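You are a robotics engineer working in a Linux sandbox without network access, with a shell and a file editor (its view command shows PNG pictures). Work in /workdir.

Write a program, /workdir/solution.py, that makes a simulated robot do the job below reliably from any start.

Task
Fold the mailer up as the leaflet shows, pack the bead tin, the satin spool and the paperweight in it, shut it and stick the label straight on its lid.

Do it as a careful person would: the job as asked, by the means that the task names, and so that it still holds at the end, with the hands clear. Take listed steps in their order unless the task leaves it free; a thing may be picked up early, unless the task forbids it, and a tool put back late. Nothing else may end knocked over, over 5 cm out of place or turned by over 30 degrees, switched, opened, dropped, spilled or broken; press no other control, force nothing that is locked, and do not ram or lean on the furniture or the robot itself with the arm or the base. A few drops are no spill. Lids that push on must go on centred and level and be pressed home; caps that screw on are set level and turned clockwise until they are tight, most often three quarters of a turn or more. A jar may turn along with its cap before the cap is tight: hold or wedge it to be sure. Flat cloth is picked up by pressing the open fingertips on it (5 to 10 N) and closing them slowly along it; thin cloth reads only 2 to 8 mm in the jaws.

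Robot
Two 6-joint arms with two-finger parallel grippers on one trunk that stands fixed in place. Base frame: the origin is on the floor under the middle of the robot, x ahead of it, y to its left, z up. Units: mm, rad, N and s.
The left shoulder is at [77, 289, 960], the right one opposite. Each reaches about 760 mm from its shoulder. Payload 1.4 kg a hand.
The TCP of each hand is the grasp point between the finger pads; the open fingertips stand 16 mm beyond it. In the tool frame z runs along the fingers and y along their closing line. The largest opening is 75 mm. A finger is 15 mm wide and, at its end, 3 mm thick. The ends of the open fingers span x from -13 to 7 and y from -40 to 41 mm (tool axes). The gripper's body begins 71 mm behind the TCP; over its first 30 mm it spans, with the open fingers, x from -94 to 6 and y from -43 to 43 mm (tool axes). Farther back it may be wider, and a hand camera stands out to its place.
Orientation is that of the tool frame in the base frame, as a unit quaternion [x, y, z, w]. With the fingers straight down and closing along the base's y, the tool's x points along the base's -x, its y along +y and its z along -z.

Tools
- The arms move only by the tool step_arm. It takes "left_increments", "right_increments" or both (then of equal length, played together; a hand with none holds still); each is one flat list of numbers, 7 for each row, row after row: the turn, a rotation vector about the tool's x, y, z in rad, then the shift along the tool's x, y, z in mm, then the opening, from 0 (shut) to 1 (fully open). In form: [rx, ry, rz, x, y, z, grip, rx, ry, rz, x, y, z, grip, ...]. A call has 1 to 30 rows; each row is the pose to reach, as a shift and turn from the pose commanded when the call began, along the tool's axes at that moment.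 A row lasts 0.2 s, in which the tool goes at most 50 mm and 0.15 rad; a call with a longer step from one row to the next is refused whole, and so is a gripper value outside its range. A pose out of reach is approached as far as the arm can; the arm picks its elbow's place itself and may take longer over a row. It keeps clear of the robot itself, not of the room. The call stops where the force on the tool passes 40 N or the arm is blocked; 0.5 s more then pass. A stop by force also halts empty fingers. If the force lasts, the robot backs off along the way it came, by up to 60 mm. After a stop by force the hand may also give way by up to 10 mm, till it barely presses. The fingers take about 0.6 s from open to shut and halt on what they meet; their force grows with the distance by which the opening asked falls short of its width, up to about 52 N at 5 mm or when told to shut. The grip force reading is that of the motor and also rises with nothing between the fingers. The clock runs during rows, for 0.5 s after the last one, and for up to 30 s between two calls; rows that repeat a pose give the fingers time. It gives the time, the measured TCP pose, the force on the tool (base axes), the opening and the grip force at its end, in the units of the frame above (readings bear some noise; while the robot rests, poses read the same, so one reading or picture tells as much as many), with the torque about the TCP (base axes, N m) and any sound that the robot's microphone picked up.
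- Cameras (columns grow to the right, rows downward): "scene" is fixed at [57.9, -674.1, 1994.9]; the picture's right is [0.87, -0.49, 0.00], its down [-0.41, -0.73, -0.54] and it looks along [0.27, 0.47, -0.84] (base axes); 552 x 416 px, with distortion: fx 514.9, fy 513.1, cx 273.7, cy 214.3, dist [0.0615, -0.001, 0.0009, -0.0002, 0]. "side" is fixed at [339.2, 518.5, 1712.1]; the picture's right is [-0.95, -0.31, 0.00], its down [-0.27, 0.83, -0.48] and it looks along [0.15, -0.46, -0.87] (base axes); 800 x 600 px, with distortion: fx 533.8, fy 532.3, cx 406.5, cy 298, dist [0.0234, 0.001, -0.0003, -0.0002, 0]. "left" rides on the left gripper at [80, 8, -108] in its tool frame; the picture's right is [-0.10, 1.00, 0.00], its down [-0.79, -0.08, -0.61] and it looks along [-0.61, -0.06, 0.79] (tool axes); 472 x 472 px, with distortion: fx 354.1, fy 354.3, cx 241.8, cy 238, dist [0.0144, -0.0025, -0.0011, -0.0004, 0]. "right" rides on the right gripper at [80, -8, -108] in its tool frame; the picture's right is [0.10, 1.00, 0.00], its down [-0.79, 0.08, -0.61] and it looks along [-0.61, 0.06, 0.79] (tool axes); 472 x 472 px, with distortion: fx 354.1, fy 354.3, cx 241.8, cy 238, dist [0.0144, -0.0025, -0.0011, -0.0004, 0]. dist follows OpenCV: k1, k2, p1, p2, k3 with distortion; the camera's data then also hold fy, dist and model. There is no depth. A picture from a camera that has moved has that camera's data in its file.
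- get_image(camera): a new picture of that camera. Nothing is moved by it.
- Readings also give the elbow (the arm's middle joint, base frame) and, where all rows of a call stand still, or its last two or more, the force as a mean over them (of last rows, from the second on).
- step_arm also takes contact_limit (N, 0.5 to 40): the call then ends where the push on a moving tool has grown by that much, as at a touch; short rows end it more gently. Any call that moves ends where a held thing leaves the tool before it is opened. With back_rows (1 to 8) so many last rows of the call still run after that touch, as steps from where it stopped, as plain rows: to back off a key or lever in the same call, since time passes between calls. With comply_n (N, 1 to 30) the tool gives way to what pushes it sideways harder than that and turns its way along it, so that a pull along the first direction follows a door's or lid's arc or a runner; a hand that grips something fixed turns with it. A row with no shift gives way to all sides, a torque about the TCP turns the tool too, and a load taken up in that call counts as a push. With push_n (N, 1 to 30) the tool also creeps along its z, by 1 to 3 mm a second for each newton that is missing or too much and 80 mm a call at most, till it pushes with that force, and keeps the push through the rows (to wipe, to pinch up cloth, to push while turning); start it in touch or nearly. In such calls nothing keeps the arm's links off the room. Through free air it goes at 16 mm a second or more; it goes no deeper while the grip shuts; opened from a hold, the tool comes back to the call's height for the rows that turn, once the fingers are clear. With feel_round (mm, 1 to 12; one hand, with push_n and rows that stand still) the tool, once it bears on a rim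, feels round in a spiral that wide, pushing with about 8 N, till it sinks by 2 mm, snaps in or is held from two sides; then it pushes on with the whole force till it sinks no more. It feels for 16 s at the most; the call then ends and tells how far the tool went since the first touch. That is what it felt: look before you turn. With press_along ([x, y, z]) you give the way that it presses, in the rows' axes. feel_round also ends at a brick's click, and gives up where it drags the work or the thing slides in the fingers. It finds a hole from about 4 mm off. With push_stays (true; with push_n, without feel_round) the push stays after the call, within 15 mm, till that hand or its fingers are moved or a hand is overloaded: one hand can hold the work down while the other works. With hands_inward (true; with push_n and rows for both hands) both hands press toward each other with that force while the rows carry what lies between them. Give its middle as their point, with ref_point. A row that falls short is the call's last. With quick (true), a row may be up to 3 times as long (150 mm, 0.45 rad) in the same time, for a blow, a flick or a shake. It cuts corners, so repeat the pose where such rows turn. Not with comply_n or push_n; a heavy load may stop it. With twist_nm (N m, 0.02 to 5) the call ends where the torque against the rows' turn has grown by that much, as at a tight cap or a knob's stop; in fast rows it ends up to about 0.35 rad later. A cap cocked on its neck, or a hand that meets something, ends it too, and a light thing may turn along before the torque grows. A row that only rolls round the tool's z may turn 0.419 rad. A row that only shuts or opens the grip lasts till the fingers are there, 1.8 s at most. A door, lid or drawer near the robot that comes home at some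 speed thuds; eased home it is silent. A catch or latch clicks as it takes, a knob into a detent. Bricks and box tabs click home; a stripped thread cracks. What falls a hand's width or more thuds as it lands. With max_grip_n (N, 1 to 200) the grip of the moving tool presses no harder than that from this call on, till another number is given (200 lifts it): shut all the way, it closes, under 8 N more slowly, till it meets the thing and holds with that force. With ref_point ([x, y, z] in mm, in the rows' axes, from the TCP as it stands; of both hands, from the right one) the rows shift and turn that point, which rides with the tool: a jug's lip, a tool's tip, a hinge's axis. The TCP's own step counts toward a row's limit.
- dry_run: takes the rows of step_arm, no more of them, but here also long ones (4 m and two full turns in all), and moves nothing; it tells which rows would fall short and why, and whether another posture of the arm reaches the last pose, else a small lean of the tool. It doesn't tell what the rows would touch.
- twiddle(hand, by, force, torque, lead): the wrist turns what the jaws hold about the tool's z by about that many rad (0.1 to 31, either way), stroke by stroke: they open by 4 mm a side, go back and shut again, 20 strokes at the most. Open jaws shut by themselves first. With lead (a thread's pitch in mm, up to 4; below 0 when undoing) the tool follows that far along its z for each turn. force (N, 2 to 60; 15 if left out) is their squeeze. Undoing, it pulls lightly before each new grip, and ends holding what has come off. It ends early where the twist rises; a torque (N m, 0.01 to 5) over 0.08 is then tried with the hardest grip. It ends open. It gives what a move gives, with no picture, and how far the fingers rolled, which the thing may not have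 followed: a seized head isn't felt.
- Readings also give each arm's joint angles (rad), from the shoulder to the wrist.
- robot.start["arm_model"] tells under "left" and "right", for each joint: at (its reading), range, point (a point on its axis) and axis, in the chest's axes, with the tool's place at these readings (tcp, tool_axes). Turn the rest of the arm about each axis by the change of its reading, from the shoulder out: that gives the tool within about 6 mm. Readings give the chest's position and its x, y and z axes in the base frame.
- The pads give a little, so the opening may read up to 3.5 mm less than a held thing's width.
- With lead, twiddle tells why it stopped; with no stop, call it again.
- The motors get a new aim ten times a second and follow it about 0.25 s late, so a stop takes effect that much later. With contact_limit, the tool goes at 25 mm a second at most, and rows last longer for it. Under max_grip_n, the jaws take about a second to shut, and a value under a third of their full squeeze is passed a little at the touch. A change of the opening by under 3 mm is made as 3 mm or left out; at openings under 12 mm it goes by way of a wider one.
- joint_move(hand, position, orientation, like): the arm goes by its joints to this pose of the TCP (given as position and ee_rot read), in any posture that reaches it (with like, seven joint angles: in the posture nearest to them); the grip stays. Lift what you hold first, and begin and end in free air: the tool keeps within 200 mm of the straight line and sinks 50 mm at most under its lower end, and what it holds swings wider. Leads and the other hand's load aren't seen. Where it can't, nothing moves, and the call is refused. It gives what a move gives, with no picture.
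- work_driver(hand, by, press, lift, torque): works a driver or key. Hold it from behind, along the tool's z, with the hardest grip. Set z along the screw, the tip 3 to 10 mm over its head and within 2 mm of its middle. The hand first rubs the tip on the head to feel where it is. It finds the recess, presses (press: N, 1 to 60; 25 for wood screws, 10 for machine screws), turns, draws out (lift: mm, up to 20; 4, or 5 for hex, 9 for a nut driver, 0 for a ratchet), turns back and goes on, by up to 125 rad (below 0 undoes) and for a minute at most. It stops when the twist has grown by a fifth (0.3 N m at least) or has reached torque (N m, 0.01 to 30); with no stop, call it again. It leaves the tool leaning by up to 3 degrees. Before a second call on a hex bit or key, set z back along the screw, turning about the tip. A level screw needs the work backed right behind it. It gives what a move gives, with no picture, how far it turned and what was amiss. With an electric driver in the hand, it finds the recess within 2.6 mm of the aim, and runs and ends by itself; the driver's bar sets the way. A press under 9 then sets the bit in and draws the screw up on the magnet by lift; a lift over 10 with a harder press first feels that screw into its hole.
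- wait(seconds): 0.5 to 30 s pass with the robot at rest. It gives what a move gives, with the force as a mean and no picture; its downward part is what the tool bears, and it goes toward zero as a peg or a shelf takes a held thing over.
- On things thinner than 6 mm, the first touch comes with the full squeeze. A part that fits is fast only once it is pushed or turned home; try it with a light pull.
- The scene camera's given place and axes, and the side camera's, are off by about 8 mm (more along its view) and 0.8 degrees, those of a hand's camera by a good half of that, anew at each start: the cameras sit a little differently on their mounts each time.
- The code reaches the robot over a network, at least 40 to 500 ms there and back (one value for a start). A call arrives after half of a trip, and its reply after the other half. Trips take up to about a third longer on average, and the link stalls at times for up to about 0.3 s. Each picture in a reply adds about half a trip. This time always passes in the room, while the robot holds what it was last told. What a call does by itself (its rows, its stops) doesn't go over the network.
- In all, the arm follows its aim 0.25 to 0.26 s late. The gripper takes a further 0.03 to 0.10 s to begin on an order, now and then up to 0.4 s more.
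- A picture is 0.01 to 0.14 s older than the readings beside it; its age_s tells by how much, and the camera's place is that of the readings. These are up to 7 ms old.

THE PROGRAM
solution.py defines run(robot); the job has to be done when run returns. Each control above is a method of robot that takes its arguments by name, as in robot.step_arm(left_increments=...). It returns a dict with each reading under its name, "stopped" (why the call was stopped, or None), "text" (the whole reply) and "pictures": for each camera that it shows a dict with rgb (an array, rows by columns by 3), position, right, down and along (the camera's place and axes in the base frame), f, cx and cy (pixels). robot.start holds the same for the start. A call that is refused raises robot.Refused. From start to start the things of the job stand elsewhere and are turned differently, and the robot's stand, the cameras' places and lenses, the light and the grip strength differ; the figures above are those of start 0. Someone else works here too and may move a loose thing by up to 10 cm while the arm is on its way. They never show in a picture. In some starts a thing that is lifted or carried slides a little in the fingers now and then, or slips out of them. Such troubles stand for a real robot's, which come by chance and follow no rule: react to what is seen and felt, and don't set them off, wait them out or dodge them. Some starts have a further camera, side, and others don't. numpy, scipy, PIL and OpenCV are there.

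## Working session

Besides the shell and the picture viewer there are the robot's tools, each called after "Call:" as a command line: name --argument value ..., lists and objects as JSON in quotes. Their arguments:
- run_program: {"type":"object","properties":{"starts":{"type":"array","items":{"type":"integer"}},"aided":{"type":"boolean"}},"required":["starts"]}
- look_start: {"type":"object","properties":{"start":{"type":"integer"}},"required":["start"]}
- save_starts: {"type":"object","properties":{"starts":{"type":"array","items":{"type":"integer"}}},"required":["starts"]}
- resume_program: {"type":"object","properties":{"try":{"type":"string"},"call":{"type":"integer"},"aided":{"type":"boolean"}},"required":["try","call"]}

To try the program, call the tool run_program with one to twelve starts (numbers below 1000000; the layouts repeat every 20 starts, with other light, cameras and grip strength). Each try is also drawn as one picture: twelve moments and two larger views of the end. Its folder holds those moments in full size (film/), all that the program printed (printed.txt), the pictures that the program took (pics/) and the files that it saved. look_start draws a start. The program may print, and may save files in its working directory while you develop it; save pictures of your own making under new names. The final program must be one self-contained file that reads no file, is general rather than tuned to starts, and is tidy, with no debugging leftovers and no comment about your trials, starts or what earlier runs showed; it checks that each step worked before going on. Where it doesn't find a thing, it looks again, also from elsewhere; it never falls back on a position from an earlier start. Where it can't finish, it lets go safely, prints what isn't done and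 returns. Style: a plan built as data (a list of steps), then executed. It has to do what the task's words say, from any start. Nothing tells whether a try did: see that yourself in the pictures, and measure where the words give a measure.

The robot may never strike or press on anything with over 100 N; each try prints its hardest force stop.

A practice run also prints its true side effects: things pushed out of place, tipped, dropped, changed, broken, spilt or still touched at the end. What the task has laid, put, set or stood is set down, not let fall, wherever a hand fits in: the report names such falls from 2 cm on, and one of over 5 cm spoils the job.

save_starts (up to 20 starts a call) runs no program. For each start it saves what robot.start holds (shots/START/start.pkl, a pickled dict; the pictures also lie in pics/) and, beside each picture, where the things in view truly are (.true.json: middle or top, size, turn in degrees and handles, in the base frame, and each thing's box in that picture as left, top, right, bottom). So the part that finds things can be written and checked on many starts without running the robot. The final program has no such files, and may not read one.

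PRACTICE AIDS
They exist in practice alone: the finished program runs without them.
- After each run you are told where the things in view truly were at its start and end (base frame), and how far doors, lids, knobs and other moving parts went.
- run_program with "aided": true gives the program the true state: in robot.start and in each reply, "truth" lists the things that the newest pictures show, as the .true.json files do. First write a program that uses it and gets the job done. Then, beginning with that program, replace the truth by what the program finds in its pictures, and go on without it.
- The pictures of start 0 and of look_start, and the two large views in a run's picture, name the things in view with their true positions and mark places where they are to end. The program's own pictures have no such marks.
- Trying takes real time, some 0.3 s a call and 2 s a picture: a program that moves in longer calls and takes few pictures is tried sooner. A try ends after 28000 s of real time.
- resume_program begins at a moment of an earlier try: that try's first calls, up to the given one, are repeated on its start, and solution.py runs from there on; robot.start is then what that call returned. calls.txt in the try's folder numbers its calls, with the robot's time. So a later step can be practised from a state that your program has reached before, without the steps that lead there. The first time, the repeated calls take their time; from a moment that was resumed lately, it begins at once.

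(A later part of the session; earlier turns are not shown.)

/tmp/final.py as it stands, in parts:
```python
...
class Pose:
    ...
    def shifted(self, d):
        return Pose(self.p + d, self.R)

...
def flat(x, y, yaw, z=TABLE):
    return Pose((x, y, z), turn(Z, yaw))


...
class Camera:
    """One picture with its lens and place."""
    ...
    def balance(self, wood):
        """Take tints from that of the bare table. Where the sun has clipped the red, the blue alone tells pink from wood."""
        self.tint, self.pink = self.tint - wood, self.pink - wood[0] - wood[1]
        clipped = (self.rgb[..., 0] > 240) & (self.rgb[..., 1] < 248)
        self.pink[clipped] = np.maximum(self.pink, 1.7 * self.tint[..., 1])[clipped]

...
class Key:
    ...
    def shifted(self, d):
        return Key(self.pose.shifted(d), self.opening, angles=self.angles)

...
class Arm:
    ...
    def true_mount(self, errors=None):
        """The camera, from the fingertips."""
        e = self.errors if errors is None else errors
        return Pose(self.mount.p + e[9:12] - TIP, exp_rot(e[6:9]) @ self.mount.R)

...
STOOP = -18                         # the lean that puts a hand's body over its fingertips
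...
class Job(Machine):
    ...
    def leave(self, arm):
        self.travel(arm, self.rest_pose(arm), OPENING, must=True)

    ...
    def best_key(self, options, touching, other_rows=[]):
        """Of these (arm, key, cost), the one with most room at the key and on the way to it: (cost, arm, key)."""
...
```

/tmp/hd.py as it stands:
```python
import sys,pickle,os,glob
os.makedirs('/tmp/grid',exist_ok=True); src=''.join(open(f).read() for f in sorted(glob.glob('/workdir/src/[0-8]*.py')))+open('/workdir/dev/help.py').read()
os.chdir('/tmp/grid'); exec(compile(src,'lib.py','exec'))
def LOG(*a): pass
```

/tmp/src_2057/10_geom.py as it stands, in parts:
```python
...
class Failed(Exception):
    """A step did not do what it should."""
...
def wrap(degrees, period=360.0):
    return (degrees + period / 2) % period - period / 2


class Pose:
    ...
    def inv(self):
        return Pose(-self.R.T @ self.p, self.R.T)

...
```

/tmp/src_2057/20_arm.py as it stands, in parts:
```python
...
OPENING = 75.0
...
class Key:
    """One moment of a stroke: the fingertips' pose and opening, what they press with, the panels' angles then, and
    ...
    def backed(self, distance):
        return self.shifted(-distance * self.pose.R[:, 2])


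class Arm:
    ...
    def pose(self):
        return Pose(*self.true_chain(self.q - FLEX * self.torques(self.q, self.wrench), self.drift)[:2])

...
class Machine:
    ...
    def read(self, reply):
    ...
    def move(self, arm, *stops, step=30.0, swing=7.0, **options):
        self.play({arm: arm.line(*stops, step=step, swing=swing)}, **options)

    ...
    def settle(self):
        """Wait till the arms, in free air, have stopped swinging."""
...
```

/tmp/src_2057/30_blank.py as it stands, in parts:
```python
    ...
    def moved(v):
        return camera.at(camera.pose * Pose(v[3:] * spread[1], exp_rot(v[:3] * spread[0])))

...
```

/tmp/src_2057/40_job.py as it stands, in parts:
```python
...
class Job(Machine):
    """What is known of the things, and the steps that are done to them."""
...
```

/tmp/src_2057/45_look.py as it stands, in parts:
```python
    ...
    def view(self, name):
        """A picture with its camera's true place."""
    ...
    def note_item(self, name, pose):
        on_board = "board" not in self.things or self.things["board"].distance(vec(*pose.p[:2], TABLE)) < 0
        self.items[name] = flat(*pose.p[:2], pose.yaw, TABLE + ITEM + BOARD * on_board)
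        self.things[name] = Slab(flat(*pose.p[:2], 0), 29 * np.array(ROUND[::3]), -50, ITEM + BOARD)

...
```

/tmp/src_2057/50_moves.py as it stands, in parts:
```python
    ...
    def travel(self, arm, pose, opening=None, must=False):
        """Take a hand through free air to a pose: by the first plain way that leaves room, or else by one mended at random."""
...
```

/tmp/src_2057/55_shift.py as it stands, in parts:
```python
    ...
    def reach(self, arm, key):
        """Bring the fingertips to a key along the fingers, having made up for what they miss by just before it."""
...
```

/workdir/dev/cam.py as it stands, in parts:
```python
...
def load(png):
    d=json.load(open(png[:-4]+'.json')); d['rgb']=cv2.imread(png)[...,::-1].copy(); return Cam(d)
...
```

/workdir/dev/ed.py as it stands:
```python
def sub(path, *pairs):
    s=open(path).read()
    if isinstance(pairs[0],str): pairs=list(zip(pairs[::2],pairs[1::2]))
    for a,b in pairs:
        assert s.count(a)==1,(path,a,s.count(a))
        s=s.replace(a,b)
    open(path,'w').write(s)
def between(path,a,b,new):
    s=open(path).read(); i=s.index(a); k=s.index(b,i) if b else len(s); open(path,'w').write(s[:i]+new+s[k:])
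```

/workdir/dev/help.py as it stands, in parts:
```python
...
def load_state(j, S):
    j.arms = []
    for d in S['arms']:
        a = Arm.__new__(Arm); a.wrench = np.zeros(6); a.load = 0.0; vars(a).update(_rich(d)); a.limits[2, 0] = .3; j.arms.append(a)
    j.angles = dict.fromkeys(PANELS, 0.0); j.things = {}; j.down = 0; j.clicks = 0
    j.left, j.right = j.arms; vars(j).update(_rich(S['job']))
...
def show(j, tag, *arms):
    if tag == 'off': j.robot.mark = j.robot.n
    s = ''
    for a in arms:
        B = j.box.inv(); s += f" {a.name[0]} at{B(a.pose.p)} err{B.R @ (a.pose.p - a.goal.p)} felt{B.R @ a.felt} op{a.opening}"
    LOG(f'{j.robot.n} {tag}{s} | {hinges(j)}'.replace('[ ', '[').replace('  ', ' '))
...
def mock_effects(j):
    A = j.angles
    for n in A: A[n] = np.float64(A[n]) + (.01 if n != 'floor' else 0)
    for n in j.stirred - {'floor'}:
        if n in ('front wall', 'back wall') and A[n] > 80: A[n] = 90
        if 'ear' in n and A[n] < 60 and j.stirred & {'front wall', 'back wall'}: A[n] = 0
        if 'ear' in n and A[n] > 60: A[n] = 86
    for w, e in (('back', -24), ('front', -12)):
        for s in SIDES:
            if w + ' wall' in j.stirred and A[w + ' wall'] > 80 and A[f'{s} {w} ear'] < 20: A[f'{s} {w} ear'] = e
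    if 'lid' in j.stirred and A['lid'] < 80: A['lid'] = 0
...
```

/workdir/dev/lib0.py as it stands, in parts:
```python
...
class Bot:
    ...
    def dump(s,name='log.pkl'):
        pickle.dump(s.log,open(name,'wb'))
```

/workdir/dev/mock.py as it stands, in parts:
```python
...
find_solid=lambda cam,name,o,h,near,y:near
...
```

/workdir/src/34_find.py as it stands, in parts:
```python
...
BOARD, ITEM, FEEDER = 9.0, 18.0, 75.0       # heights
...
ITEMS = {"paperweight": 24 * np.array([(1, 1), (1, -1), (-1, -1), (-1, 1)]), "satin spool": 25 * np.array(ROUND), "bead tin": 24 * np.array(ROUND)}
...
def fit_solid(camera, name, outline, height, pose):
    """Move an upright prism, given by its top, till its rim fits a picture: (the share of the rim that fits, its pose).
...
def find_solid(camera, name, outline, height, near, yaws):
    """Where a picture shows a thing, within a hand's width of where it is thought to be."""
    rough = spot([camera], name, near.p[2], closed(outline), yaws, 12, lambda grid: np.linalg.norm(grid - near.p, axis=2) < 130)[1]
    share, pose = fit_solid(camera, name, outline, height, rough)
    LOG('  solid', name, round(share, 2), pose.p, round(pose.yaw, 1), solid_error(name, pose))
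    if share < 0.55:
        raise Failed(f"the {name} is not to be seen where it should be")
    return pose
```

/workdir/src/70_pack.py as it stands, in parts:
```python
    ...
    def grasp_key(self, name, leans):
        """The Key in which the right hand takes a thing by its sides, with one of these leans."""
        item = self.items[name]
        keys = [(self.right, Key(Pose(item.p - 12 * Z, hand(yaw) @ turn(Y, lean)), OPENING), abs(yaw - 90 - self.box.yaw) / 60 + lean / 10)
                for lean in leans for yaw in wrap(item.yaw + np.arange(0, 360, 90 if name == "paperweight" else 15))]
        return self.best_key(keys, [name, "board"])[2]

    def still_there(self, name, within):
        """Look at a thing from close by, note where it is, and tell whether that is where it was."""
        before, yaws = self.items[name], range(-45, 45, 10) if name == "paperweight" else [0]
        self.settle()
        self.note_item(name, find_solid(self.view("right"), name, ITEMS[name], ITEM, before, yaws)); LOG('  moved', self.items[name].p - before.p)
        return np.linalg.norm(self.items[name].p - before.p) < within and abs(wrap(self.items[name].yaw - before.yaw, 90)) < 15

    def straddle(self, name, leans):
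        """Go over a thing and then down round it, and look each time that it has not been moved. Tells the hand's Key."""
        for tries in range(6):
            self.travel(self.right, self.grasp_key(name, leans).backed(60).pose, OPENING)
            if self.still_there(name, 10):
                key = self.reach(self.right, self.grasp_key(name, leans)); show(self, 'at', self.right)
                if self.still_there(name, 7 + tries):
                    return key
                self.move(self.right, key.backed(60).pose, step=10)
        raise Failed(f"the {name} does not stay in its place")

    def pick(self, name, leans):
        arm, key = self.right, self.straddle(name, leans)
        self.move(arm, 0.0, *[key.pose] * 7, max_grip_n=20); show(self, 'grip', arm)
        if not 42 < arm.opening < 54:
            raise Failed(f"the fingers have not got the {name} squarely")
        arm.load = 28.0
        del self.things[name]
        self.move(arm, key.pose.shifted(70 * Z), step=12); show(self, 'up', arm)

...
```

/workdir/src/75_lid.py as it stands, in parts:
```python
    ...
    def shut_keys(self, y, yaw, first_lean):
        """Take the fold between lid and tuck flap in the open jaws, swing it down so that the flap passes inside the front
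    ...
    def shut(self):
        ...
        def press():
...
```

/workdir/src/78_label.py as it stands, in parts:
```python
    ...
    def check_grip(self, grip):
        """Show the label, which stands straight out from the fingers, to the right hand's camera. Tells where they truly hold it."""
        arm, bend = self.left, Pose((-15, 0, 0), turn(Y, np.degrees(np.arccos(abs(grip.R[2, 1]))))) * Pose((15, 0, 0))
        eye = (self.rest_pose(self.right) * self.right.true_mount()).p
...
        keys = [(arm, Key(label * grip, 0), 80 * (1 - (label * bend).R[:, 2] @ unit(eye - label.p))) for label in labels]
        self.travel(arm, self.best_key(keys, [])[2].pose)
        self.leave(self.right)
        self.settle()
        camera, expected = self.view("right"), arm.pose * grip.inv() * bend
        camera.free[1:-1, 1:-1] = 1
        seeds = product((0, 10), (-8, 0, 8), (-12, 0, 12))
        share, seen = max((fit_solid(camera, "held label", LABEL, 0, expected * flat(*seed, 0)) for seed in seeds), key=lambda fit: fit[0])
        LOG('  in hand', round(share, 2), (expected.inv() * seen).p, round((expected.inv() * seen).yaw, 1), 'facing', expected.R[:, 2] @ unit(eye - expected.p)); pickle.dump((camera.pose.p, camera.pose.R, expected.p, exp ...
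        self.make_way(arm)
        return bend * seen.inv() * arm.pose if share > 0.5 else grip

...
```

```bash
cd /workdir; for d in runs/109_*; do echo $d; sed -n '/label up/,$p' $d/log.txt | grep -v "best_key\|  item " | sed "s/'size': \[60.0, 90.0, 0.0\], //; s/np.float64//; s/array//" | cut -c1-170; done
```

```text
runs/109_start200
  label up {'centre': [449.0, 377.0, 885.0], 'yaw': -93.0, 'tilt': 53, 'foot_top_z': [850.0, 921.0]} in box [-41.9 285.3 145. ] 21.0
  in hand 0.95 [-1.   3.8  0. ] 9.3 facing 0.9734856914884097
  label plain {'centre': [391.0, 91.0, 886.0], 'yaw': -114.0, 'tilt': 53, 'foot_top_z': [850.0, 921.0]} in box [ 21.5   0.5 146. ] 0.0
  want [ -0.  -11.1  23. ] off [0.2 0.9 0. ] x 19.189060364229945
  label checked {'centre': [392.0, 91.0, 885.0], 'yaw': -114.0, 'tilt': 53, 'foot_top_z': [849.0, 921.0]} in box [ 22.5   0.9 145. ] 0.0
  want [ -0.  -11.   22.1] off [-0.5  0.4  0.1] x 19.16819078951963
  solid satin spool 1.0 [ 403.3 -259.9  767. ] 0.7 ('err', ([ 3.6, -0.2]), (9.7))
  moved [-0.7  2.1  0. ]
127 at r at[171.6 -317.6  16.6] err[0.9 -0.4 -0.1] felt[-0.3 -0.2 0.8] op75.0 | M403,73,741 19 t0 
  solid satin spool 0.97 [ 403.1 -260.1  767. ] -5.0 ('err', ([ 3.3, -0.4]), (4.0))
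  moved [-0.3 -0.1  0. ]
130 grip r at[172.1 -317.3  15.8] err[1.4 -0. -0.9] felt[-0.4 -0.2 1. ] op48.6 | M403,73,741 19 t0 
131 up r at[170.3 -318.6  86.3] err[-0.4 -1.3 -0.4] felt[0.4 0.4 -1. ] op48.6 | M403,73,741 19 t0 
133 over r at[169.2 -317.2  27.4] err[-1.5 0.1 -1.3] felt[-0.3 -0.3 1.5] op48.6 | M403,73,741 19 t0 
134 down r at[171.1 -318.1  15.4] err[-1.1 -0.8 0.5] felt[0.4 0.5 -1.1] op48.6 | M403,73,741 19 t0 
135 out r at[170.6 -318.  86.7] err[-0.1 -0.8 -0. ] felt[-0.1 -0.  0.2] op74.6 | M403,73,741 19 t0 
  solid paperweight 0.97 [ 554.2 -265.9  767. ] -2.2 ('err', ([-3.5, -2.7]), (-0.2))
  moved [-13.8  24.1   0. ]
  solid paperweight 0.97 [ 554.7 -264.9  767. ] -1.9 ('err', ([-3. , -1.6]), (0.1))
  moved [0.6 1.1 0. ]
148 at r at[307.9 -259.2  14.9] err[-0.2 -0.2 -0. ] felt[-0.1 0.1 0.3] op74.6 | M403,73,741 19 t0 
  solid paperweight 0.06 [ 554.3 -265.7  767. ] -1.0 ('err', ([-3.4, -2.4]), (0.9))
!!  paperweight the paperweight is not to be seen where it should be
  solid bead tin 1.0 [ 486.5 -283.4  767. ] -7.9 ('err', ([ 1.1, -2.3]), (1.1))
  moved [2.5 2.6 0. ]
166 at r at[254.4 -304.9  15.9] err[0.2 -1.6 -0.4] felt[-0.3 -0.1 0.8] op74.6 | M403,73,741 19 t0 
  solid bead tin 0.93 [ 484.8 -284.3  767. ] -11.8 ('err', ([-0.5, -3.2]), (-2.9))
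  moved [-1.6 -0.9  0. ]
169 grip r at[255.3 -303.4  16.2] err[1.1 -0.1 -0.1] felt[-0.3 -0.2 0.5] op46.9 | M403,73,741 19 t0 
170 up r at[253. -305.6  84.4] err[-1.2 -2.2 -2. ] felt[0.2 0.2 0.2] op46.9 | M403,73,741 19 t0 
172 over r at[253.9 -304.3  27.6] err[-0.2 -1. -0.7] felt[0.3 0.3 -0.5] op46.9 | M403,73,741 19 t0 
173 down r at[253.5 -303.8  15.8] err[-0.9 -1.5 1.7] felt[0.7 0.6 -1.7] op46.9 | M403,73,741 19 t0 
174 out r at[253.8 -304.9  85.4] err[-0.3 -1.5 -1. ] felt[-0.  0.1 0.2] op75.0 | M403,73,741 19 t0 
rss 229.20703125
runs/109_start203
  label up {'centre': [416.0, 451.0, 884.0], 'yaw': -113.0, 'tilt': 46, 'foot_top_z': [852.0, 916.0]} in box [-123.4  338.4  144. ] 1.0
  in hand 0.94 [5.9 4.6 0. ] 9.3 facing 0.9718427868852115
  label plain {'centre': [410.0, 86.0, 878.0], 'yaw': -114.0, 'tilt': 47, 'foot_top_z': [846.0, 911.0]} in box [ 19.6   2.6 138. ] 0.0
  want [-0.  -9.8 24.3] off [-0.3  0.9  0. ] x 14.889122713879985
  label checked {'centre': [406.0, 88.0, 883.0], 'yaw': -113.0, 'tilt': 47, 'foot_top_z': [850.0, 915.0]} in box [ 15.2   2.8 143. ] 1.0
  want [ 0.4 -9.8 30.1] off [-0.2  0.8  0.2] x 14.888556567049804
  solid satin spool 1.0 [ 281.5 -233.5  767. ] 1.4 ('err', ([-1.8,  1.4]), (-12.6))
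  moved [1.5 0.5 0. ]
124 at r at[ 46.2 -346.4  15.4] err[-0.8 -1. -0.1] felt[0.3 0.2 -0.9] op75.0 | M370,125,741 1 t0 
  solid satin spool 0.95 [ 282.6 -232.4  767. ] -59.5 ('err', ([-0.6,  2.5]), (16.5))
  moved [1.2 1.1 0. ]
  solid satin spool 1.0 [ 282.  -233.6  767. ] 0.9 ('err', ([-1.2,  1.4]), (-13.1))
  moved [-0.6 -1.1  0. ]
  solid satin spool 1.0 [ 281.6 -233.4  767. ] 0.9 ('err', ([-1.6,  1.5]), (-13.1))
  moved [-0.4  0.1  0. ]
136 at r at[ 46.2 -346.2  14.8] err[-1.8 -1.8 -0.5] felt[0.3 0.3 -0.3] op75.0 | M370,125,741 1 t0 
  solid satin spool 0.95 [ 282.6 -232.6  767. ] 45.9 ('err', ([-0.6,  2.3]), (31.9))
  moved [1.  0.8 0. ]
  solid satin spool 1.0 [ 281.3 -233.5  767. ] 1.9 ('err', ([-1.9,  1.4]), (-12.1))
  moved [-1.3 -0.9  0. ]
  solid satin spool 1.0 [ 281.2 -233.4  767. ] 2.4 ('err', ([-2. ,  1.5]), (-11.6))
  moved [-0.1  0.   0. ]
148 at r at[ 45.9 -345.7  14.3] err[-1.8 -1.6 -1.1] felt[-0. -0.  1.5] op75.0 | M370,125,741 1 t0 
  solid satin spool 0.93 [ 282.6 -232.5  767. ] -44.6 ('err', ([-0.6,  2.4]), (31.4))
  moved [1.4 0.9 0. ]
  solid satin spool 1.0 [ 281.4 -233.   767. ] -1.6 ('err', ([-1.9,  1.9]), (-15.6))
  moved [-1.2 -0.5  0. ]
!!  satin spool the satin spool does not stay in its place
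  solid paperweight 1.0 [ 452.4 -194.6  767. ] 20.5 ('err', ([-2.5,  1.2]), (0.5))
  moved [-3.6 -0.6  0. ]
  solid paperweight 0.98 [ 453.  -195.7  767. ] 20.0 ('err', ([-1.9,  0.2]), (-0.1))
  moved [ 0.6 -1.   0. ]
173 at r at[187.5 -239.1  14.8] err[0.6 -1.1 0.5] felt[-0.1 0.1 0.1] op75.0 | M370,125,741 1 t0 
  solid paperweight 0.85 [ 453.7 -194.3  767. ] 20.2 ('err', ([-1.2,  1.6]), (0.2))
  moved [0.7 1.4 0. ]
176 grip r at[188. -238.3  14.9] err[1.2 -0.4 0.6] felt[0.  0. -0.2] op47.5 | M370,125,741 1 t0 
177 up r at[185.5 -240.5  82.5] err[-1.4 -2.5 -1.8] felt[-0.  0.1 0.6] op47.5 | M370,125,741 1 t0 
179 over r at[186. -240.  25.7] err[-0.9 -2. -0.6] felt[0.1 0.2 0.2] op47.5 | M370,125,741 1 t0 
180 down r at[186.8 -238.5  15.1] err[-0.9 -2.6 3.2] felt[0.8 0.8 -1.9] op47.5 | M370,125,741 1 t0 
181 out r at[186.8 -239.2  83.4] err[-0.1 -1.2 -0.9] felt[-0.2 0.  0.5] op75.0 | M370,125,741 1 t0 
  solid bead tin 1.0 [ 369.  -220.6  767. ] -2.0 ('err', ([-2.4,  1.9]), (-16.0))
  moved [1.  1.4 0. ]
191 at r at[120. -297.8  15. ] err[-0.6 -2.1 -0.8] felt[0.3 0.4 -0.7] op75.0 | M370,125,741 1 t0 
  solid bead tin 0.91 [ 370.  -219.9  767. ] -47.7 ('err', ([-1.5,  2.6]), (28.3))
  moved [1.  0.7 0. ]
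  solid bead tin 1.0 [ 369.4 -220.1  767. ] -3.4 ('err', ([-2.1,  2.3]), (-17.4))
  moved [-0.6 -0.3  0. ]
  solid bead tin 1.0 [ 368.9 -220.3  767. ] -3.9 ('err', ([-2.6,  2.1]), (-17.9))
  moved [-0.5 -0.2  0. ]
204 at r at[120.4 -296.9  14.8] err[-0.1 -1.  0.3] felt[0.1 0.1 -0.1] op75.0 | M370,125,741 1 t0 
  solid bead tin 0.91 [ 369.7 -219.4  767. ] -1.6 ('err', ([-1.8,  3. ]), (-15.6))
  moved [0.8 0.9 0. ]
207 grip r at[120.4 -297.7  12.9] err[-0.2 -1.9 -1.6] felt[-0.4 -0.1 1.9] op46.5 | M370,125,741 1 t0 
208 up r at[120.5 -297.5  84. ] err[-0.1 -1.7 -0.6] felt[0.2 0.5 -0.6] op46.5 | M370,125,741 1 t0 
210 over r at[120.6 -297.8  26.1] err[-0. -2. -0.5] felt[-0.  0.3 0.3] op46.5 | M370,125,741 1 t0 
211 down r at[120.7 -296.4  13. ] err[0.1 -2.5 0.9] felt[0.1 0.6 -0.8] op46.5 | M370,125,741 1 t0 
212 out r at[120.3 -296.4  84.7] err[-0.2 -0.6 0.2] felt[-0.1 0.2 -0. ] op74.5 | M370,125,741 1 t0 
rss 228.53515625
runs/109_start210
  label up {'centre': [351.0, 354.0, 886.0], 'yaw': -78.0, 'tilt': 53, 'foot_top_z': [850.0, 922.0]} in box [-130.   219.4  146. ] 35.0
  off aim left [  2.1   0.3   8.5 -12.2  -5.6  -2.3]
  in hand 0.88 [ 0.6 -0.7  0. ] 5.8 facing 0.7210453961221313
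  label plain {'centre': [401.0, 90.0, 884.0], 'yaw': -115.0, 'tilt': 53, 'foot_top_z': [848.0, 920.0]} in box [ 19.4  -3.9 144. ] -2.0
  want [-6.  11.1 22.3] off [-0.1  0.3 -1.1] x 19.189060364229945
  label checked {'centre': [402.0, 95.0, 885.0], 'yaw': -112.0, 'tilt': 53, 'foot_top_z': [848.0, 921.0]} in box [ 18.3   1.1 145. ] 1.0
  want [-10.   11.   20.9] off [-0.4  0.4 -0.3] x 19.180238684571986
  solid satin spool 1.0 [ 272.  -299.3  767. ] 1.0 ('err', ([2.4, 0.3]), (-5.1))
  moved [-0.   2.7  0. ]
128 at r at[ 67.1 -410.3  14.2] err[-0.1 -1.7 -0.2] felt[-0.1 0.1 0.4] op75.0 | M388,91,741 36 t0 
  solid satin spool 0.97 [ 273.4 -298.8  767. ] -2.5 ('err', ([3.8, 0.8]), (-8.5))
  moved [1.5 0.5 0. ]
131 grip r at[ 66.2 -411.5  13.6] err[-1. -2.8 -0.8] felt[0.1 0.1 0.4] op48.6 | M388,91,741 36 t0 
132 up r at[ 66.3 -409.9  85.2] err[-0.9 -1.2 0.8] felt[0.4 0.4 -1.4] op48.6 | M388,91,741 36 t0 
134 over r at[ 64.4 -408.9  26.3] err[-2.8 -0.3 -0.1] felt[-0.1 -0.1 1.8] op48.6 | M388,91,741 36 t0 
135 down r at[ 67.2 -409.2  13.1] err[-2.7 -0.8 1.5] felt[0.8 0.6 -2.6] op48.6 | M388,91,741 36 t0 
136 out r at[ 66.2 -410.4  83.7] err[-1. -1.7 -0.7] felt[0.1 0.2 0.2] op74.7 | M388,91,741 36 t0 
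  solid paperweight 1.0 [ 446.9 -282.4  767. ] 12.9 ('err', ([1.6, 2.1]), (0.9))
  moved [-1.1 -0.4  0. ]
145 at r at[217.2 -320.9  15.8] err[-0.6 -1.2 0.3] felt[0.4 0.2 -0.7] op74.7 | M388,91,741 36 t0 
  solid paperweight 0.29 [ 425.6 -287.1  767. ] 10.7 ('err', ([-19.5,  -3.3]), (-1.4))
!!  paperweight the paperweight is not to be seen where it should be
  solid bead tin 1.0 [ 360.1 -298.   767. ] -6.2 ('err', ([2.5, 1.5]), (-12.2))
  moved [ 0.1 -0.   0. ]
163 at r at[147.6 -370.8  16.5] err[0.1 0.2 0.8] felt[-0. -0.1 0.2] op74.7 | M388,91,741 36 t0 
  solid bead tin 0.98 [ 361.3 -297.5  767. ] -22.6 ('err', ([3.6, 2.1]), (-28.7))
  moved [1.2 0.5 0. ]
  solid bead tin 1.0 [ 360.6 -297.7  767. ] 4.5 ('err', ([3. , 1.9]), (-1.6))
  moved [-0.7 -0.2  0. ]
  solid bead tin 1.0 [ 360.6 -297.2  767. ] -1.4 ('err', ([2.9, 2.4]), (-7.4))
  moved [-0.   0.5  0. ]
176 at r at[144.6 -370.9  15.3] err[-1.8 -0.9 -1.7] felt[0. -0.2 1.3] op74.7 | M388,91,741 36 t0 
  solid bead tin 0.97 [ 361.4 -297.2  767. ] 37.9 ('err', ([3.7, 2.4]), (31.8))
  moved [0.8 0.  0. ]
  solid bead tin 1.0 [ 360.6 -297.7  767. ] 4.4 ('err', ([2.9, 1.9]), (-1.6))
  moved [-0.7 -0.5  0. ]
  solid bead tin 1.0 [ 360.7 -297.6  767. ] -0.6 ('err', ([3., 2.]), (-6.6))
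  moved [0.  0.1 0. ]
189 at r at[147.8 -368.  15. ] err[-0.3 0.5 -0.9] felt[-0.4 -0.3 1.9] op74.7 | M388,91,741 36 t0 
  solid bead tin 0.97 [ 361.2 -297.3  767. ] 23.0 ('err', ([3.5, 2.4]), (17.0))
  moved [0.6 0.3 0. ]
  solid bead tin 1.0 [ 360.6 -297.4  767. ] 4.6 ('err', ([2.9, 2.2]), (-1.5))
  moved [-0.6 -0.2  0. ]
!!  bead tin the bead tin does not stay in its place
rss 229.1796875
runs/109_start211
  label up {'centre': [355.0, 396.0, 883.0], 'yaw': -97.0, 'tilt': 53, 'foot_top_z': [848.0, 919.0]} in box [-147.7  250.8  143. ] 18.9
  in hand 0.92 [6.1 6.8 0. ] 9.7 facing 0.9343057554677088
  label plain {'centre': [401.0, 98.0, 881.0], 'yaw': -115.0, 'tilt': 53, 'foot_top_z': [846.0, 917.0]} in box [ 24.    2.9 141. ] 0.9
  want [ -6.  -11.1  22.3] off [-0.3  0.4  0. ] x 19.189060364229945
  label checked {'centre': [398.0, 98.0, 885.0], 'yaw': -115.0, 'tilt': 53, 'foot_top_z': [849.0, 921.0]} in box [ 21.3   1.6 145. ] 0.9
  want [ -9.3 -11.1  28. ] off [ 0.4  0.6 -1.1] x 19.185796436011728
  solid satin spool 1.0 [ 281.7 -258.1  767. ] -2.7 ('err', ([-4. ,  1.5]), (-5.6))
  moved [ 1.7 -0.1  0. ]
126 at r at[ 56.6 -367.5  14.9] err[-0.9 -0.2 -1.6] felt[-0.1 -0.6 2.9] op75.1 | M301,65,741 -5 t0 
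  solid satin spool 0.95 [ 282.7 -257.2  767. ] 7.6 ('err', ([-3. ,  2.4]), (4.6))
  moved [1.  0.9 0. ]
129 grip r at[ 55.8 -367.7  14.2] err[-1.7 -0.4 -2.4] felt[-0.3 -0.9 4.9] op48.6 | M301,65,741 -5 t0 
130 up r at[ 57.1 -366.6  86.4] err[-0.4 0.6 -0.2] felt[0.1 -0.2 0. ] op48.6 | M301,65,741 -5 t0 
132 over r at[ 57.9 -367.8  27.1] err[0.4 -0.5 -1.5] felt[-0.2 -0.3 1.2] op48.6 | M301,65,741 -5 t0 
133 down r at[ 56.2 -367.4  14. ] err[-0.8 -0.5 -1. ] felt[-0. -0.3 1.7] op48.6 | M301,65,741 -5 t0 
134 out r at[ 57.7 -366.7  86.8] err[0.2 0.6 0.2] felt[-0. -0. -0.4] op74.8 | M301,65,741 -5 t0 
  solid paperweight 0.97 [ 458.3 -253.6  767. ] 8.7 ('err', ([-3.3,  0.1]), (-0.2))
  moved [-1.7 -3.6  0. ]
143 at r at[216.6 -289.4  15.1] err[0.1 0.4 -0.5] felt[-0.2 -0.2 0.7] op74.8 | M301,65,741 -5 t0 
  solid paperweight 0.71 [ 458.3 -254.   767. ] 8.5 ('err', ([-3.4, -0.3]), (-0.4))
  moved [-0.  -0.4  0. ]
146 grip r at[217.1 -289.4  15.3] err[0.6 0.3 -0.3] felt[-0.3 -0.2 0.6] op47.3 | M301,65,741 -5 t0 
147 up r at[214.1 -291.3  82.8] err[-2.4 -1.6 -2.8] felt[-0.3 -0.2 1.4] op47.3 | M301,65,741 -5 t0 
149 over r at[215.4 -290.5  24.7] err[-1.1 -0.8 -2.8] felt[-0.3 -0.2 1.4] op47.3 | M301,65,741 -5 t0 
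150 down r at[215.9 -290.5  15.3] err[-1.6 -1.5 -0.1] felt[0.3 0.3 -0.2] op47.3 | M301,65,741 -5 t0 
151 out r at[217.3 -289.8  84.6] err[0.8 -0. -1. ] felt[-0.2 -0.  0.3] op75.1 | M301,65,741 -5 t0 
  solid bead tin 1.0 [ 370.4 -262.5  767. ] -0.6 ('err', ([-3.3,  1.6]), (-3.5))
  moved [-1.6  3.5  0. ]
160 at r at[139.2 -334.9  15. ] err[-0.7 -0.5 -0.8] felt[-0.1 -0.2 1. ] op75.1 | M301,65,741 -5 t0 
  solid bead tin 0.97 [ 371.4 -262.1  767. ] 40.0 ('err', ([-2.4,  2.1]), (37.1))
  moved [1.  0.5 0. ]
  solid bead tin 1.0 [ 370.1 -262.8  767. ] 4.7 ('err', ([-3.7,  1.4]), (1.8))
  moved [-1.3 -0.7  0. ]
  solid bead tin 1.0 [ 370.2 -262.8  767. ] 1.4 ('err', ([-3.6,  1.4]), (-1.5))
  moved [ 0.1 -0.   0. ]
173 at r at[138.8 -335.8  15. ] err[-1.2 -0.1 -0.6] felt[0.3 -0.1 -0.1] op75.1 | M301,65,741 -5 t0 
  solid bead tin 0.74 [ 371.3 -261.7  767. ] 43.4 ('err', ([-2.5,  2.5]), (40.4))
  moved [1.1 1.1 0. ]
  solid bead tin 1.0 [ 370.3 -262.8  767. ] 0.5 ('err', ([-3.5,  1.4]), (-2.4))
  moved [-1.  -1.1  0. ]
  solid bead tin 1.0 [ 370.3 -262.8  767. ] -5.0 ('err', ([-3.5,  1.4]), (-8.0))
  moved [ 0. -0.  0.]
185 at r at[141. -334.7  15. ] err[-0.5 0.2 -0.2] felt[-0. -0.2 0.6] op75.1 | M301,65,741 -5 t0 
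  solid bead tin 0.95 [ 371.5 -262.   767. ] 19.8 ('err', ([-2.3,  2.1]), (16.9))
  moved [1.2 0.8 0. ]
  solid bead tin 1.0 [ 370.4 -262.6  767. ] 1.8 ('err', ([-3.3,  1.6]), (-1.1))
  moved [-1.  -0.6  0. ]
!!  bead tin the bead tin does not stay in its place
rss 230.14453125
```

```bash
cd /workdir; export OMP_NUM_THREADS=1 OPENBLAS_NUM_THREADS=1; cat > /tmp/p.py <<'E'
exec(open('dev/ed.py').read())
between('src/70_pack.py','    def still_there(self, name, within):','    def pick(self, name, leans):','''    def still_there(self, name, within):
        """Look at a thing from close by, note where it is, and tell whether that is where it was."""
        before, square = self.items[name], name == "paperweight"
        self.settle()
        self.note_item(name, find_solid(self.view("right"), name, ITEMS[name], ITEM, before, range(-45, 45, 10) if square else [0]))
        return np.linalg.norm(self.items[name].p - before.p) < within and square * abs(wrap(self.items[name].yaw - before.yaw, 90)) < 15

    def straddle(self, name, leans):
        """Go over a thing and then down round it, and look each time that it has not been moved. Tells the hand's Key.
        If it can't be made out between the fingers, it is looked at once more from above."""
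        doubted = False
        for _ in range(7):
            self.travel(self.right, self.grasp_key(name, leans).backed(60).pose, OPENING)
            if self.still_there(name, 10):
                key = self.reach(self.right, self.grasp_key(name, leans)); show(self, 'at', self.right)
                with suppress(Failed):
                    if doubted or self.still_there(name, 7):
                        return key
                doubted = True
                self.move(self.right, key.backed(60).pose, step=10)
        raise Failed(f"the {name} does not stay in its place")

''')
s=open('src/78_label.py').read()
s=s.replace("; pickle.dump((camera.pose.p, camera.pose.R, expected.p, expected.R), open(f'held_{self.robot.n}.pkl', 'wb'))","")
open('src/78_label.py','w').write(s)
E
python3 /tmp/p.py; ./build.sh dev/e1.py; (MD=/tmp/mock1 python3 dev/mock.py 10 > /tmp/m1.txt 2>&1 &) 
f(){ ls $1/pics/*_right.png | awk -F/ '{split($NF,a,"_"); print a[1], $0}' | sort -n | awk '{print $2}'; }
python3 dev/mont.py /tmp/a.png 4 0.7 $(f runs/109_start200 | tail -7 | head -3) $(f runs/109_start210 | tail -12 | head -3) $(f runs/109_start211 | tail -12 | head -2)
cat > /tmp/t.py <<'E'
exec(open('/tmp/hd.py').read())
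import re,time
for d in ('106_start100','106_start103','106_start112'):
    L=open(f'/workdir/runs/{d}/log.txt').read(); L=L[L.find('## swing the lid'):]
    n=int(re.search(r'look (\d+) call',L)[1])
    j=Job.__new__(Job); load_state(j,pickle.load(open(f'/workdir/runs/{d}/ck_{n}.pkl','rb')))
    for lid in (58,64,72):
        j.angles.update(lid=lid,tuck=105); t=time.time()
        print(d,n,lid,round(j.shut()[0],1),round(time.time()-t,1))
for k in j.shut_keys(0,90,4): print(j.box.inv()(k.pose.p).round(),round(k.opening),k.angles,k.press.force.round(1) if hasattr(k.press,'force') else '')
E
python3 /tmp/t.py
```

```text
106_start100 35 58 0 1.0
106_start100 35 64 0 1.0
106_start100 35 72 0 1.0
106_start103 36 58 0 1.0
106_start103 36 64 0 1.0
106_start103 36 72 0 1.1
106_start112 45 58 0 1.0
106_start112 45 64 0 1.0
106_start112 45 72 0 1.0
[-51.  -0. 113.] 50 {'lid': 66, 'tuck': np.float64(88.0)} [0. 0. 0.]
[-36.  -0.  93.] 50 {'lid': 66, 'tuck': np.float64(88.0)} [ 0.  0. -0.]
[-33.  -0.  90.] 48 {'lid': 66, 'tuck': np.float64(93.75)} [ 0.  0. -0.]
[-31.  -0.  88.] 46 {'lid': 66, 'tuck': np.float64(99.5)} [ 0.  0. -0.]
[-29.  -0.  87.] 43 {'lid': 66, 'tuck': np.float64(105.25)} [ 0.2 -0.1 -0. ]
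[-26.  -0.  85.] 40 {'lid': 66, 'tuck': np.float64(111.0)} [ 0.5 -0.2 -0. ]
[-23.  -0.  85.] 38 {'lid': np.float64(66.0), 'tuck': 117} [ 0.8 -0.4  0. ]
[-23.  -0.  85.] 38 {'lid': np.int64(66), 'tuck': 117} [ 0.8 -0.4  0. ]
[-23.  -0.  85.] 38 {'lid': np.int64(66), 'tuck': 117} [ 0.8 -0.4  0. ]
[-23.  -0.  81.] 39 {'lid': np.int64(68), 'tuck': 117} [ 0.6 -0.3 -0.5]
[-27.  -0.  84.] 43 {'lid': 68, 'tuck': 105} [-1.1  0.5 -2.7]
[-32.  -0.  87.] 50 {'lid': 68, 'tuck': 105} [-1.1  0.5 -2.7]
[-37.  -0.  90.] 59 {'lid': 68, 'tuck': 105} [-1.1  0.5 -2.7]
[-42.  -0.  91.] 67 {'lid': 70, 'tuck': 104} [-1.   0.5 -2.9]
[-44.  -0.  86.] 67 {'lid': 74, 'tuck': 102} [-0.9  0.4 -3.2]
[-45.  -0.  82.] 67 {'lid': 78, 'tuck': 100} [-0.8  0.4 -3.5]
[-46.  -0.  74.] 67 {'lid': 84, 'tuck': 95} [-0.5  0.2 -4. ]
[-47.  -0.  67.] 67 {'lid': 90, 'tuck': 90} [-0.2  0.1 -7.7]
[-47.  -0.  65.] 67 {'lid': 92, 'tuck': 90} [ 0. -0. -9.]
[-47.  -0.  70.] 67 {'lid': 92, 'tuck': 90} [0. 0. 0.]
[-47.  -0. 115.] 67 {'lid': 92, 'tuck': 90} [0. 0. 0.]
```

View /tmp/a.png

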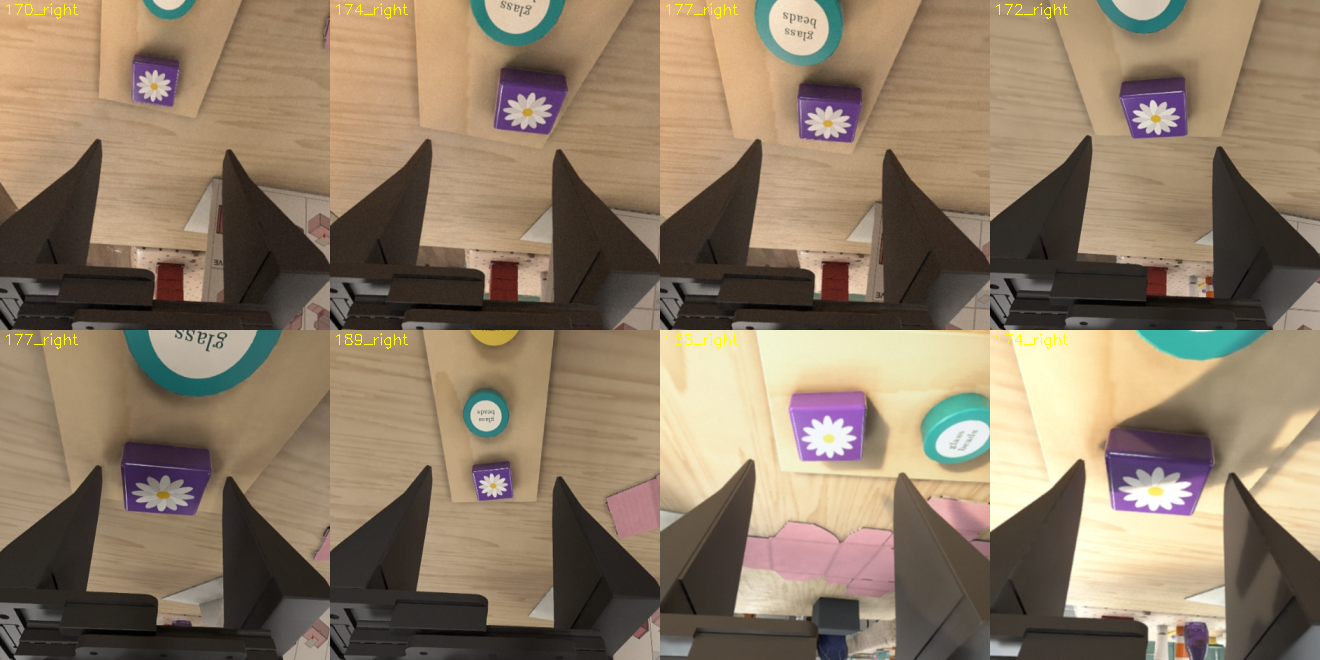

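```bash
cd /workdir; export OMP_NUM_THREADS=1 OPENBLAS_NUM_THREADS=1; cat > /tmp/p.py <<'E'
exec(open('dev/ed.py').read())
sub('src/34_find.py','share, pose = fit_solid(camera, name, outline, height, rough)','share, pose = max((fit_solid(camera, name, outline, height, seed) for seed in (rough, near)), key=lambda fit: fit[0])')
E
python3 /tmp/p.py; cat > /tmp/t.py <<'E'
exec(open('/tmp/hd.py').read())
import json
def cam(f):
    c=json.load(open(f+'.json')); c['rgb']=cv2.imread(f+'.png')[...,::-1].copy(); return Camera(c)
# the close look at the paperweight, with the camera placed by the hand's aim
for d,n,xy,yaw in (('109_start210',177,(446.9,-282.4),12.9),):
    j=Job.__new__(Job); load_state(j,pickle.load(open(f'/workdir/runs/{d}/ck_1.pkl','rb')))
    j.box=flat(385,100,-25); j.note_item('paperweight',flat(*xy,yaw)); key=j.grasp_key('paperweight',[STOOP])
    c=cam(f'/workdir/runs/{d}/pics/{n}_right'); c.pose=key.pose*j.right.true_mount(); c.free=np.ones_like(c.lit); c.free[[0,-1]]=0; c.free[:,[0,-1]]=0; c.balance(j.woods['right'])
    p=find_solid(c,'paperweight',ITEMS['paperweight'],ITEM,j.items['paperweight'],range(-45,45,10)); print(p.p,p.yaw,fit_solid(c,'paperweight',ITEMS['paperweight'],ITEM,p)[0])
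    # a seed that is far off, or out of the picture, must do no harm
    for off in (60,120,-120):
        try: p=find_solid(c,'paperweight',ITEMS['paperweight'],ITEM,j.items['paperweight'].shifted((off,0,0)),range(-45,45,10)); print(off,p.p)
        except Failed as e: print(off,e)
E
python3 /tmp/t.py; python3 dev/final.py /tmp/final_new.py; sed -n '/def check_grip/,/def dab_key/p' /tmp/final_new.py; sleep 100; cat /tmp/m1.txt; tail -5 /tmp/mock1/log.txt | cut -c1-160
```

```text
[ 447.7 -282.5  767. ] 12.482105907048206 0.9838709677419355
60 [ 447.7 -282.5  767. ]
120 [ 447.7 -282.6  767. ]
-120 [ 447.7 -282.5  767. ]
undefined set()
unused ['_', 'run']
unused in bends {'load'}
2348 lines; longest 150 0 over 150
    def check_grip(self, grip):
        """Show the label, which stands straight out from the fingers, to the right hand's camera. Tells where they truly hold it."""
        arm, bend = self.left, Pose((-15, 0, 0), turn(Y, np.degrees(np.arccos(abs(grip.R[2, 1]))))) * Pose((15, 0, 0))
        eye = (self.rest_pose(self.right) * self.right.true_mount()).p
        labels = [Pose(self.box.p + (x, y, 160), turn(Z, yaw) @ turn(Y, tilt))
                  for x, y in ((-20, 10), (10, 10), (10, 40)) for yaw in range(-100, -19, 10) for tilt in (-10, 0, 10)]
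        keys = [(arm, Key(label * grip, 0), 80 * (1 - (label * bend).R[:, 2] @ unit(eye - label.p))) for label in labels]
        self.travel(arm, self.best_key(keys, [])[2].pose)
        self.leave(self.right)
        self.settle()
        camera, expected = self.view("right"), arm.pose * grip.inv() * bend
        camera.free[1:-1, 1:-1] = 1
        seeds = product((0, 10), (-8, 0, 8), (-12, 0, 12))
        share, seen = max((fit_solid(camera, "held label", LABEL, 0, expected * flat(*seed, 0)) for seed in seeds), key=lambda fit: fit[0])
        self.make_way(arm)
        return bend * seen.inv() * arm.pose if share > 0.5 else grip

    def dab_key(self, x, arms):
  packed bead tin 1 
   travel right 3 tuck 13
  state fw=90 bw=90 Lfe=86 Lbe=86 Low=91 Lwt=86 Liw=86 Rfe=86 Rbe=86 Row=91 Rwt=86 Riw=86
  look 27 call 453 box [360.  70.] -28 cpu 128 23:00
## fold the tuck flap 0 call 453
```

```bash
cd /workdir; export OMP_NUM_THREADS=1 OPENBLAS_NUM_THREADS=1; cat > /tmp/p.py <<'E'
exec(open('dev/ed.py').read())
sub('src/78_label.py','''        self.travel(arm, self.best_key(keys, [])[2].pose)
        self.leave(self.right)
''','''        try:
            self.travel(arm, self.best_key(keys, [])[2].pose)
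        except Failed:
            return grip
        self.leave(self.right)
''')
E
python3 /tmp/p.py; grep -n "def bends" -A2 src/*.py | cut -c1-170; for i in $(seq 40); do [ -s /tmp/m1.txt ] && grep -q "^mock" /tmp/m1.txt && break; sleep 3; done; cat /tmp/m1.txt; sed -n '/## swing/,$p' /tmp/mock1/log.txt | grep -E "##|!!|in hand|END|best_key" | cut -c1-150; grep -c '!!' /tmp/mock1/log.txt; python3 dev/final.py; cp solution.py /tmp/final_2225.py; rm -rf /tmp/src_2225; cp -r src /tmp/src_2225; python3 -m py_compile solution.py; diff /tmp/final_2057.py solution.py
```

```text
src/60_fold.py:308:        def bends(a, load):
src/60_fold.py-309-            root, front = HALF_X + WALL * cosd(a), self.angles["front wall"]
src/60_fold.py-310-            over = np.degrees(np.arctan2(WALL * (sind(front) - sind(a)) + 3, -HALF_X - WALL * cosd(front) - root)) % 360
--
src/75_lid.py:10:        def bends(a, load):
src/75_lid.py-11-            return {"lid": self.angles["lid"] + load * np.interp(a, (20, 100, 150), (6, 0, -2))}
src/75_lid.py-12-
END 31 tries 1516.1999999999982
mock 10 t 1516 cpu 184 ok
## swing the lid down 0 call 527
  best_key 13.3 right [-53.8   2.8  42.5] [-0.  -1.  -0.3 -1.   0.   0.  -0.   0.3 -1. ]
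## press the lid home 0 call 557
  best_key 0.0 left [-32.    0.   65.2] [-1. -0.  0.  0.  1.  0.  0.  0. -1.]
## lay the label on the lid 0 call 564
  best_key 10.7 left [-171.4  194.7   84.7] [-0.7  0.7  0.2  0.6  0.5  0.7  0.3  0.6 -0.7]
  best_key 0.5 left [-180.9  186.9  201.8] [-0.9 -0.4 -0.2 -0.4  0.9  0.   0.2  0.1 -1. ]
  best_key 10.7 left [-171.4  194.7   84.7] [-0.7  0.7  0.2  0.6  0.5  0.7  0.3  0.6 -0.7]
  best_key 24.5 left [-41.8  14.2 169.7] [ 0.4  0.9  0.2  0.6 -0.4  0.7  0.7 -0.2 -0.7]
  in hand 0.0 [-0. -8.  0.] -12.0 facing 0.7276966720006414
  best_key 4.3 right [18.   0.  68.2] [-0.6  0.6  0.5  0.7  0.7  0.  -0.4  0.4 -0.9]
## press the label on 0 call 587
  best_key 0.0 left [ 0.   0.  65.2] [-1. -0.  0.  0.  1.  0.  0.  0. -1.]
END cpu 182
0
undefined set()
unused ['_', 'run']
unused in bends {'load'}
2351 lines; longest 150 0 over 150
735a736
>          "held label": lambda red, blue, light: np.minimum((light + 0.7) / 0.2, (blue - red - 0.2) / 0.1),
810c811
<     share, pose = fit_solid(camera, name, outline, height, rough)
---
>     share, pose = max((fit_solid(camera, name, outline, height, seed) for seed in (rough, near)), key=lambda fit: fit[0])
1941c1942,1944
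<     def see_item(self, name, near):
---
>     def still_there(self, name, within):
>         """Look at a thing from close by, note where it is, and tell whether that is where it was."""
>         before, square = self.items[name], name == "paperweight"
1943c1946,1962
<         return find_solid(self.view("right"), name, ITEMS[name], ITEM, near, range(-45, 45, 10) if name == "paperweight" else [0])
---
>         self.note_item(name, find_solid(self.view("right"), name, ITEMS[name], ITEM, before, range(-45, 45, 10) if square else [0]))
>         return np.linalg.norm(self.items[name].p - before.p) < within and square * abs(wrap(self.items[name].yaw - before.yaw, 90)) < 15
> 
>     def straddle(self, name, leans):
>         """Go over a thing and then down round it, and look each time that it has not been moved. Tells the hand's Key.
>         If it can't be made out between the fingers, it is looked at once more from above."""
>         doubted = False
>         for _ in range(7):
>             self.travel(self.right, self.grasp_key(name, leans).backed(60).pose, OPENING)
>             if self.still_there(name, 10):
>                 key = self.reach(self.right, self.grasp_key(name, leans))
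>                 with suppress(Failed):
>                     if doubted or self.still_there(name, 7):
>                         return key
>                 doubted = True
>                 self.move(self.right, key.backed(60).pose, step=10)
>         raise Failed(f"the {name} does not stay in its place")
1946,1954c1965
<         """Go over a thing, and look till it is where the hand is headed for. Then lift it."""
<         arm = self.right
<         for _ in range(4):
<             before = self.items[name]
<             self.travel(arm, self.grasp_key(name, leans).backed(60).pose, OPENING)
<             self.note_item(name, self.see_item(name, before))
<             if np.linalg.norm(self.items[name].p - before.p) < 10 and abs(wrap(self.items[name].yaw - before.yaw, 90)) < 15:
<                 break
<         key = self.reach(arm, self.grasp_key(name, leans))
---
>         arm, key = self.right, self.straddle(name, leans)
2040,2041c2051,2053
<         low, bent, tucked, keys = self.angles["lid"], self.angles["tuck"], 117, []
<         lids = [low] * 5 + [*np.linspace(low, max(low, 50), 2 + int(max(0, 50 - low) / 7))[1:], 56, 62, 68]
---
>         low, tucked, keys = min(self.angles["lid"], 66), 117, []
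>         bent = self.angles["tuck"] if low < 55 else 102
>         lids = [low] * 5 + [*np.linspace(low, max(low, 50), 2 + int(max(0, 50 - low) / 7))[1:], *np.maximum(low, (56, 62, 68))]
2117a2130
>         arm.load = 55.0
2119a2133,2152
>     def check_grip(self, grip):
>         """Show the label, which stands straight out from the fingers, to the right hand's camera. Tells where they truly hold it."""
>         arm, bend = self.left, Pose((-15, 0, 0), turn(Y, np.degrees(np.arccos(abs(grip.R[2, 1]))))) * Pose((15, 0, 0))
>         eye = (self.rest_pose(self.right) * self.right.true_mount()).p
>         labels = [Pose(self.box.p + (x, y, 160), turn(Z, yaw) @ turn(Y, tilt))
>                   for x, y in ((-20, 10), (10, 10), (10, 40)) for yaw in range(-100, -19, 10) for tilt in (-10, 0, 10)]
>         keys = [(arm, Key(label * grip, 0), 80 * (1 - (label * bend).R[:, 2] @ unit(eye - label.p))) for label in labels]
>         try:
>             self.travel(arm, self.best_key(keys, [])[2].pose)
>         except Failed:
>             return grip
>         self.leave(self.right)
>         self.settle()
>         camera, expected = self.view("right"), arm.pose * grip.inv() * bend
>         camera.free[1:-1, 1:-1] = 1
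>         seeds = product((0, 10), (-8, 0, 8), (-12, 0, 12))
>         share, seen = max((fit_solid(camera, "held label", LABEL, 0, expected * flat(*seed, 0)) for seed in seeds), key=lambda fit: fit[0])
>         self.make_way(arm)
>         return bend * seen.inv() * arm.pose if share > 0.5 else grip
> 
2132d2164
<         arm.load = 55.0
2153c2185
<         return self.label_key()[0], lambda: self.lay(self.peel())
---
>         return self.label_key()[0], lambda: self.lay(self.check_grip(self.peel()))
2282a2315,2319
> def swung(job, tries):
>     """A lid that stays ajar when pressed has its tuck flap on the front wall's rim, and has to be swung again."""
>     return job.angles["lid"] >= (62 if tries > job.tries["press the lid home"] else 74)
> 
> 
2284c2321
< SWING = Step("swing the lid down", lambda job, tries: job.angles["lid"] >= 62, Job.shut, LABELLING, 14, WINGS)
---
> SWING = Step("swing the lid down", swung, Job.shut, LABELLING, 14, WINGS)
```

```bash
cd /workdir; sed -i 's/Key(label \* grip, 0), 80 \* (1 - /Key(label * grip, 0), 50 * (1 - /' src/78_label.py; python3 dev/final.py; python3 -m py_compile solution.py; grep -c "50 \* (1 - (label" solution.py; cp solution.py /tmp/final_2225.py; rm -rf /tmp/src_2225; cp -r src /tmp/src_2225; pgrep -fa mock.py; free -m | head -2
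```

```text
undefined set()
unused ['run', '_']
unused in bends {'load'}
2351 lines; longest 150 0 over 150
1
               total        used        free      shared  buff/cache   available
Mem:            3984         408        3320          13         520        3576
```

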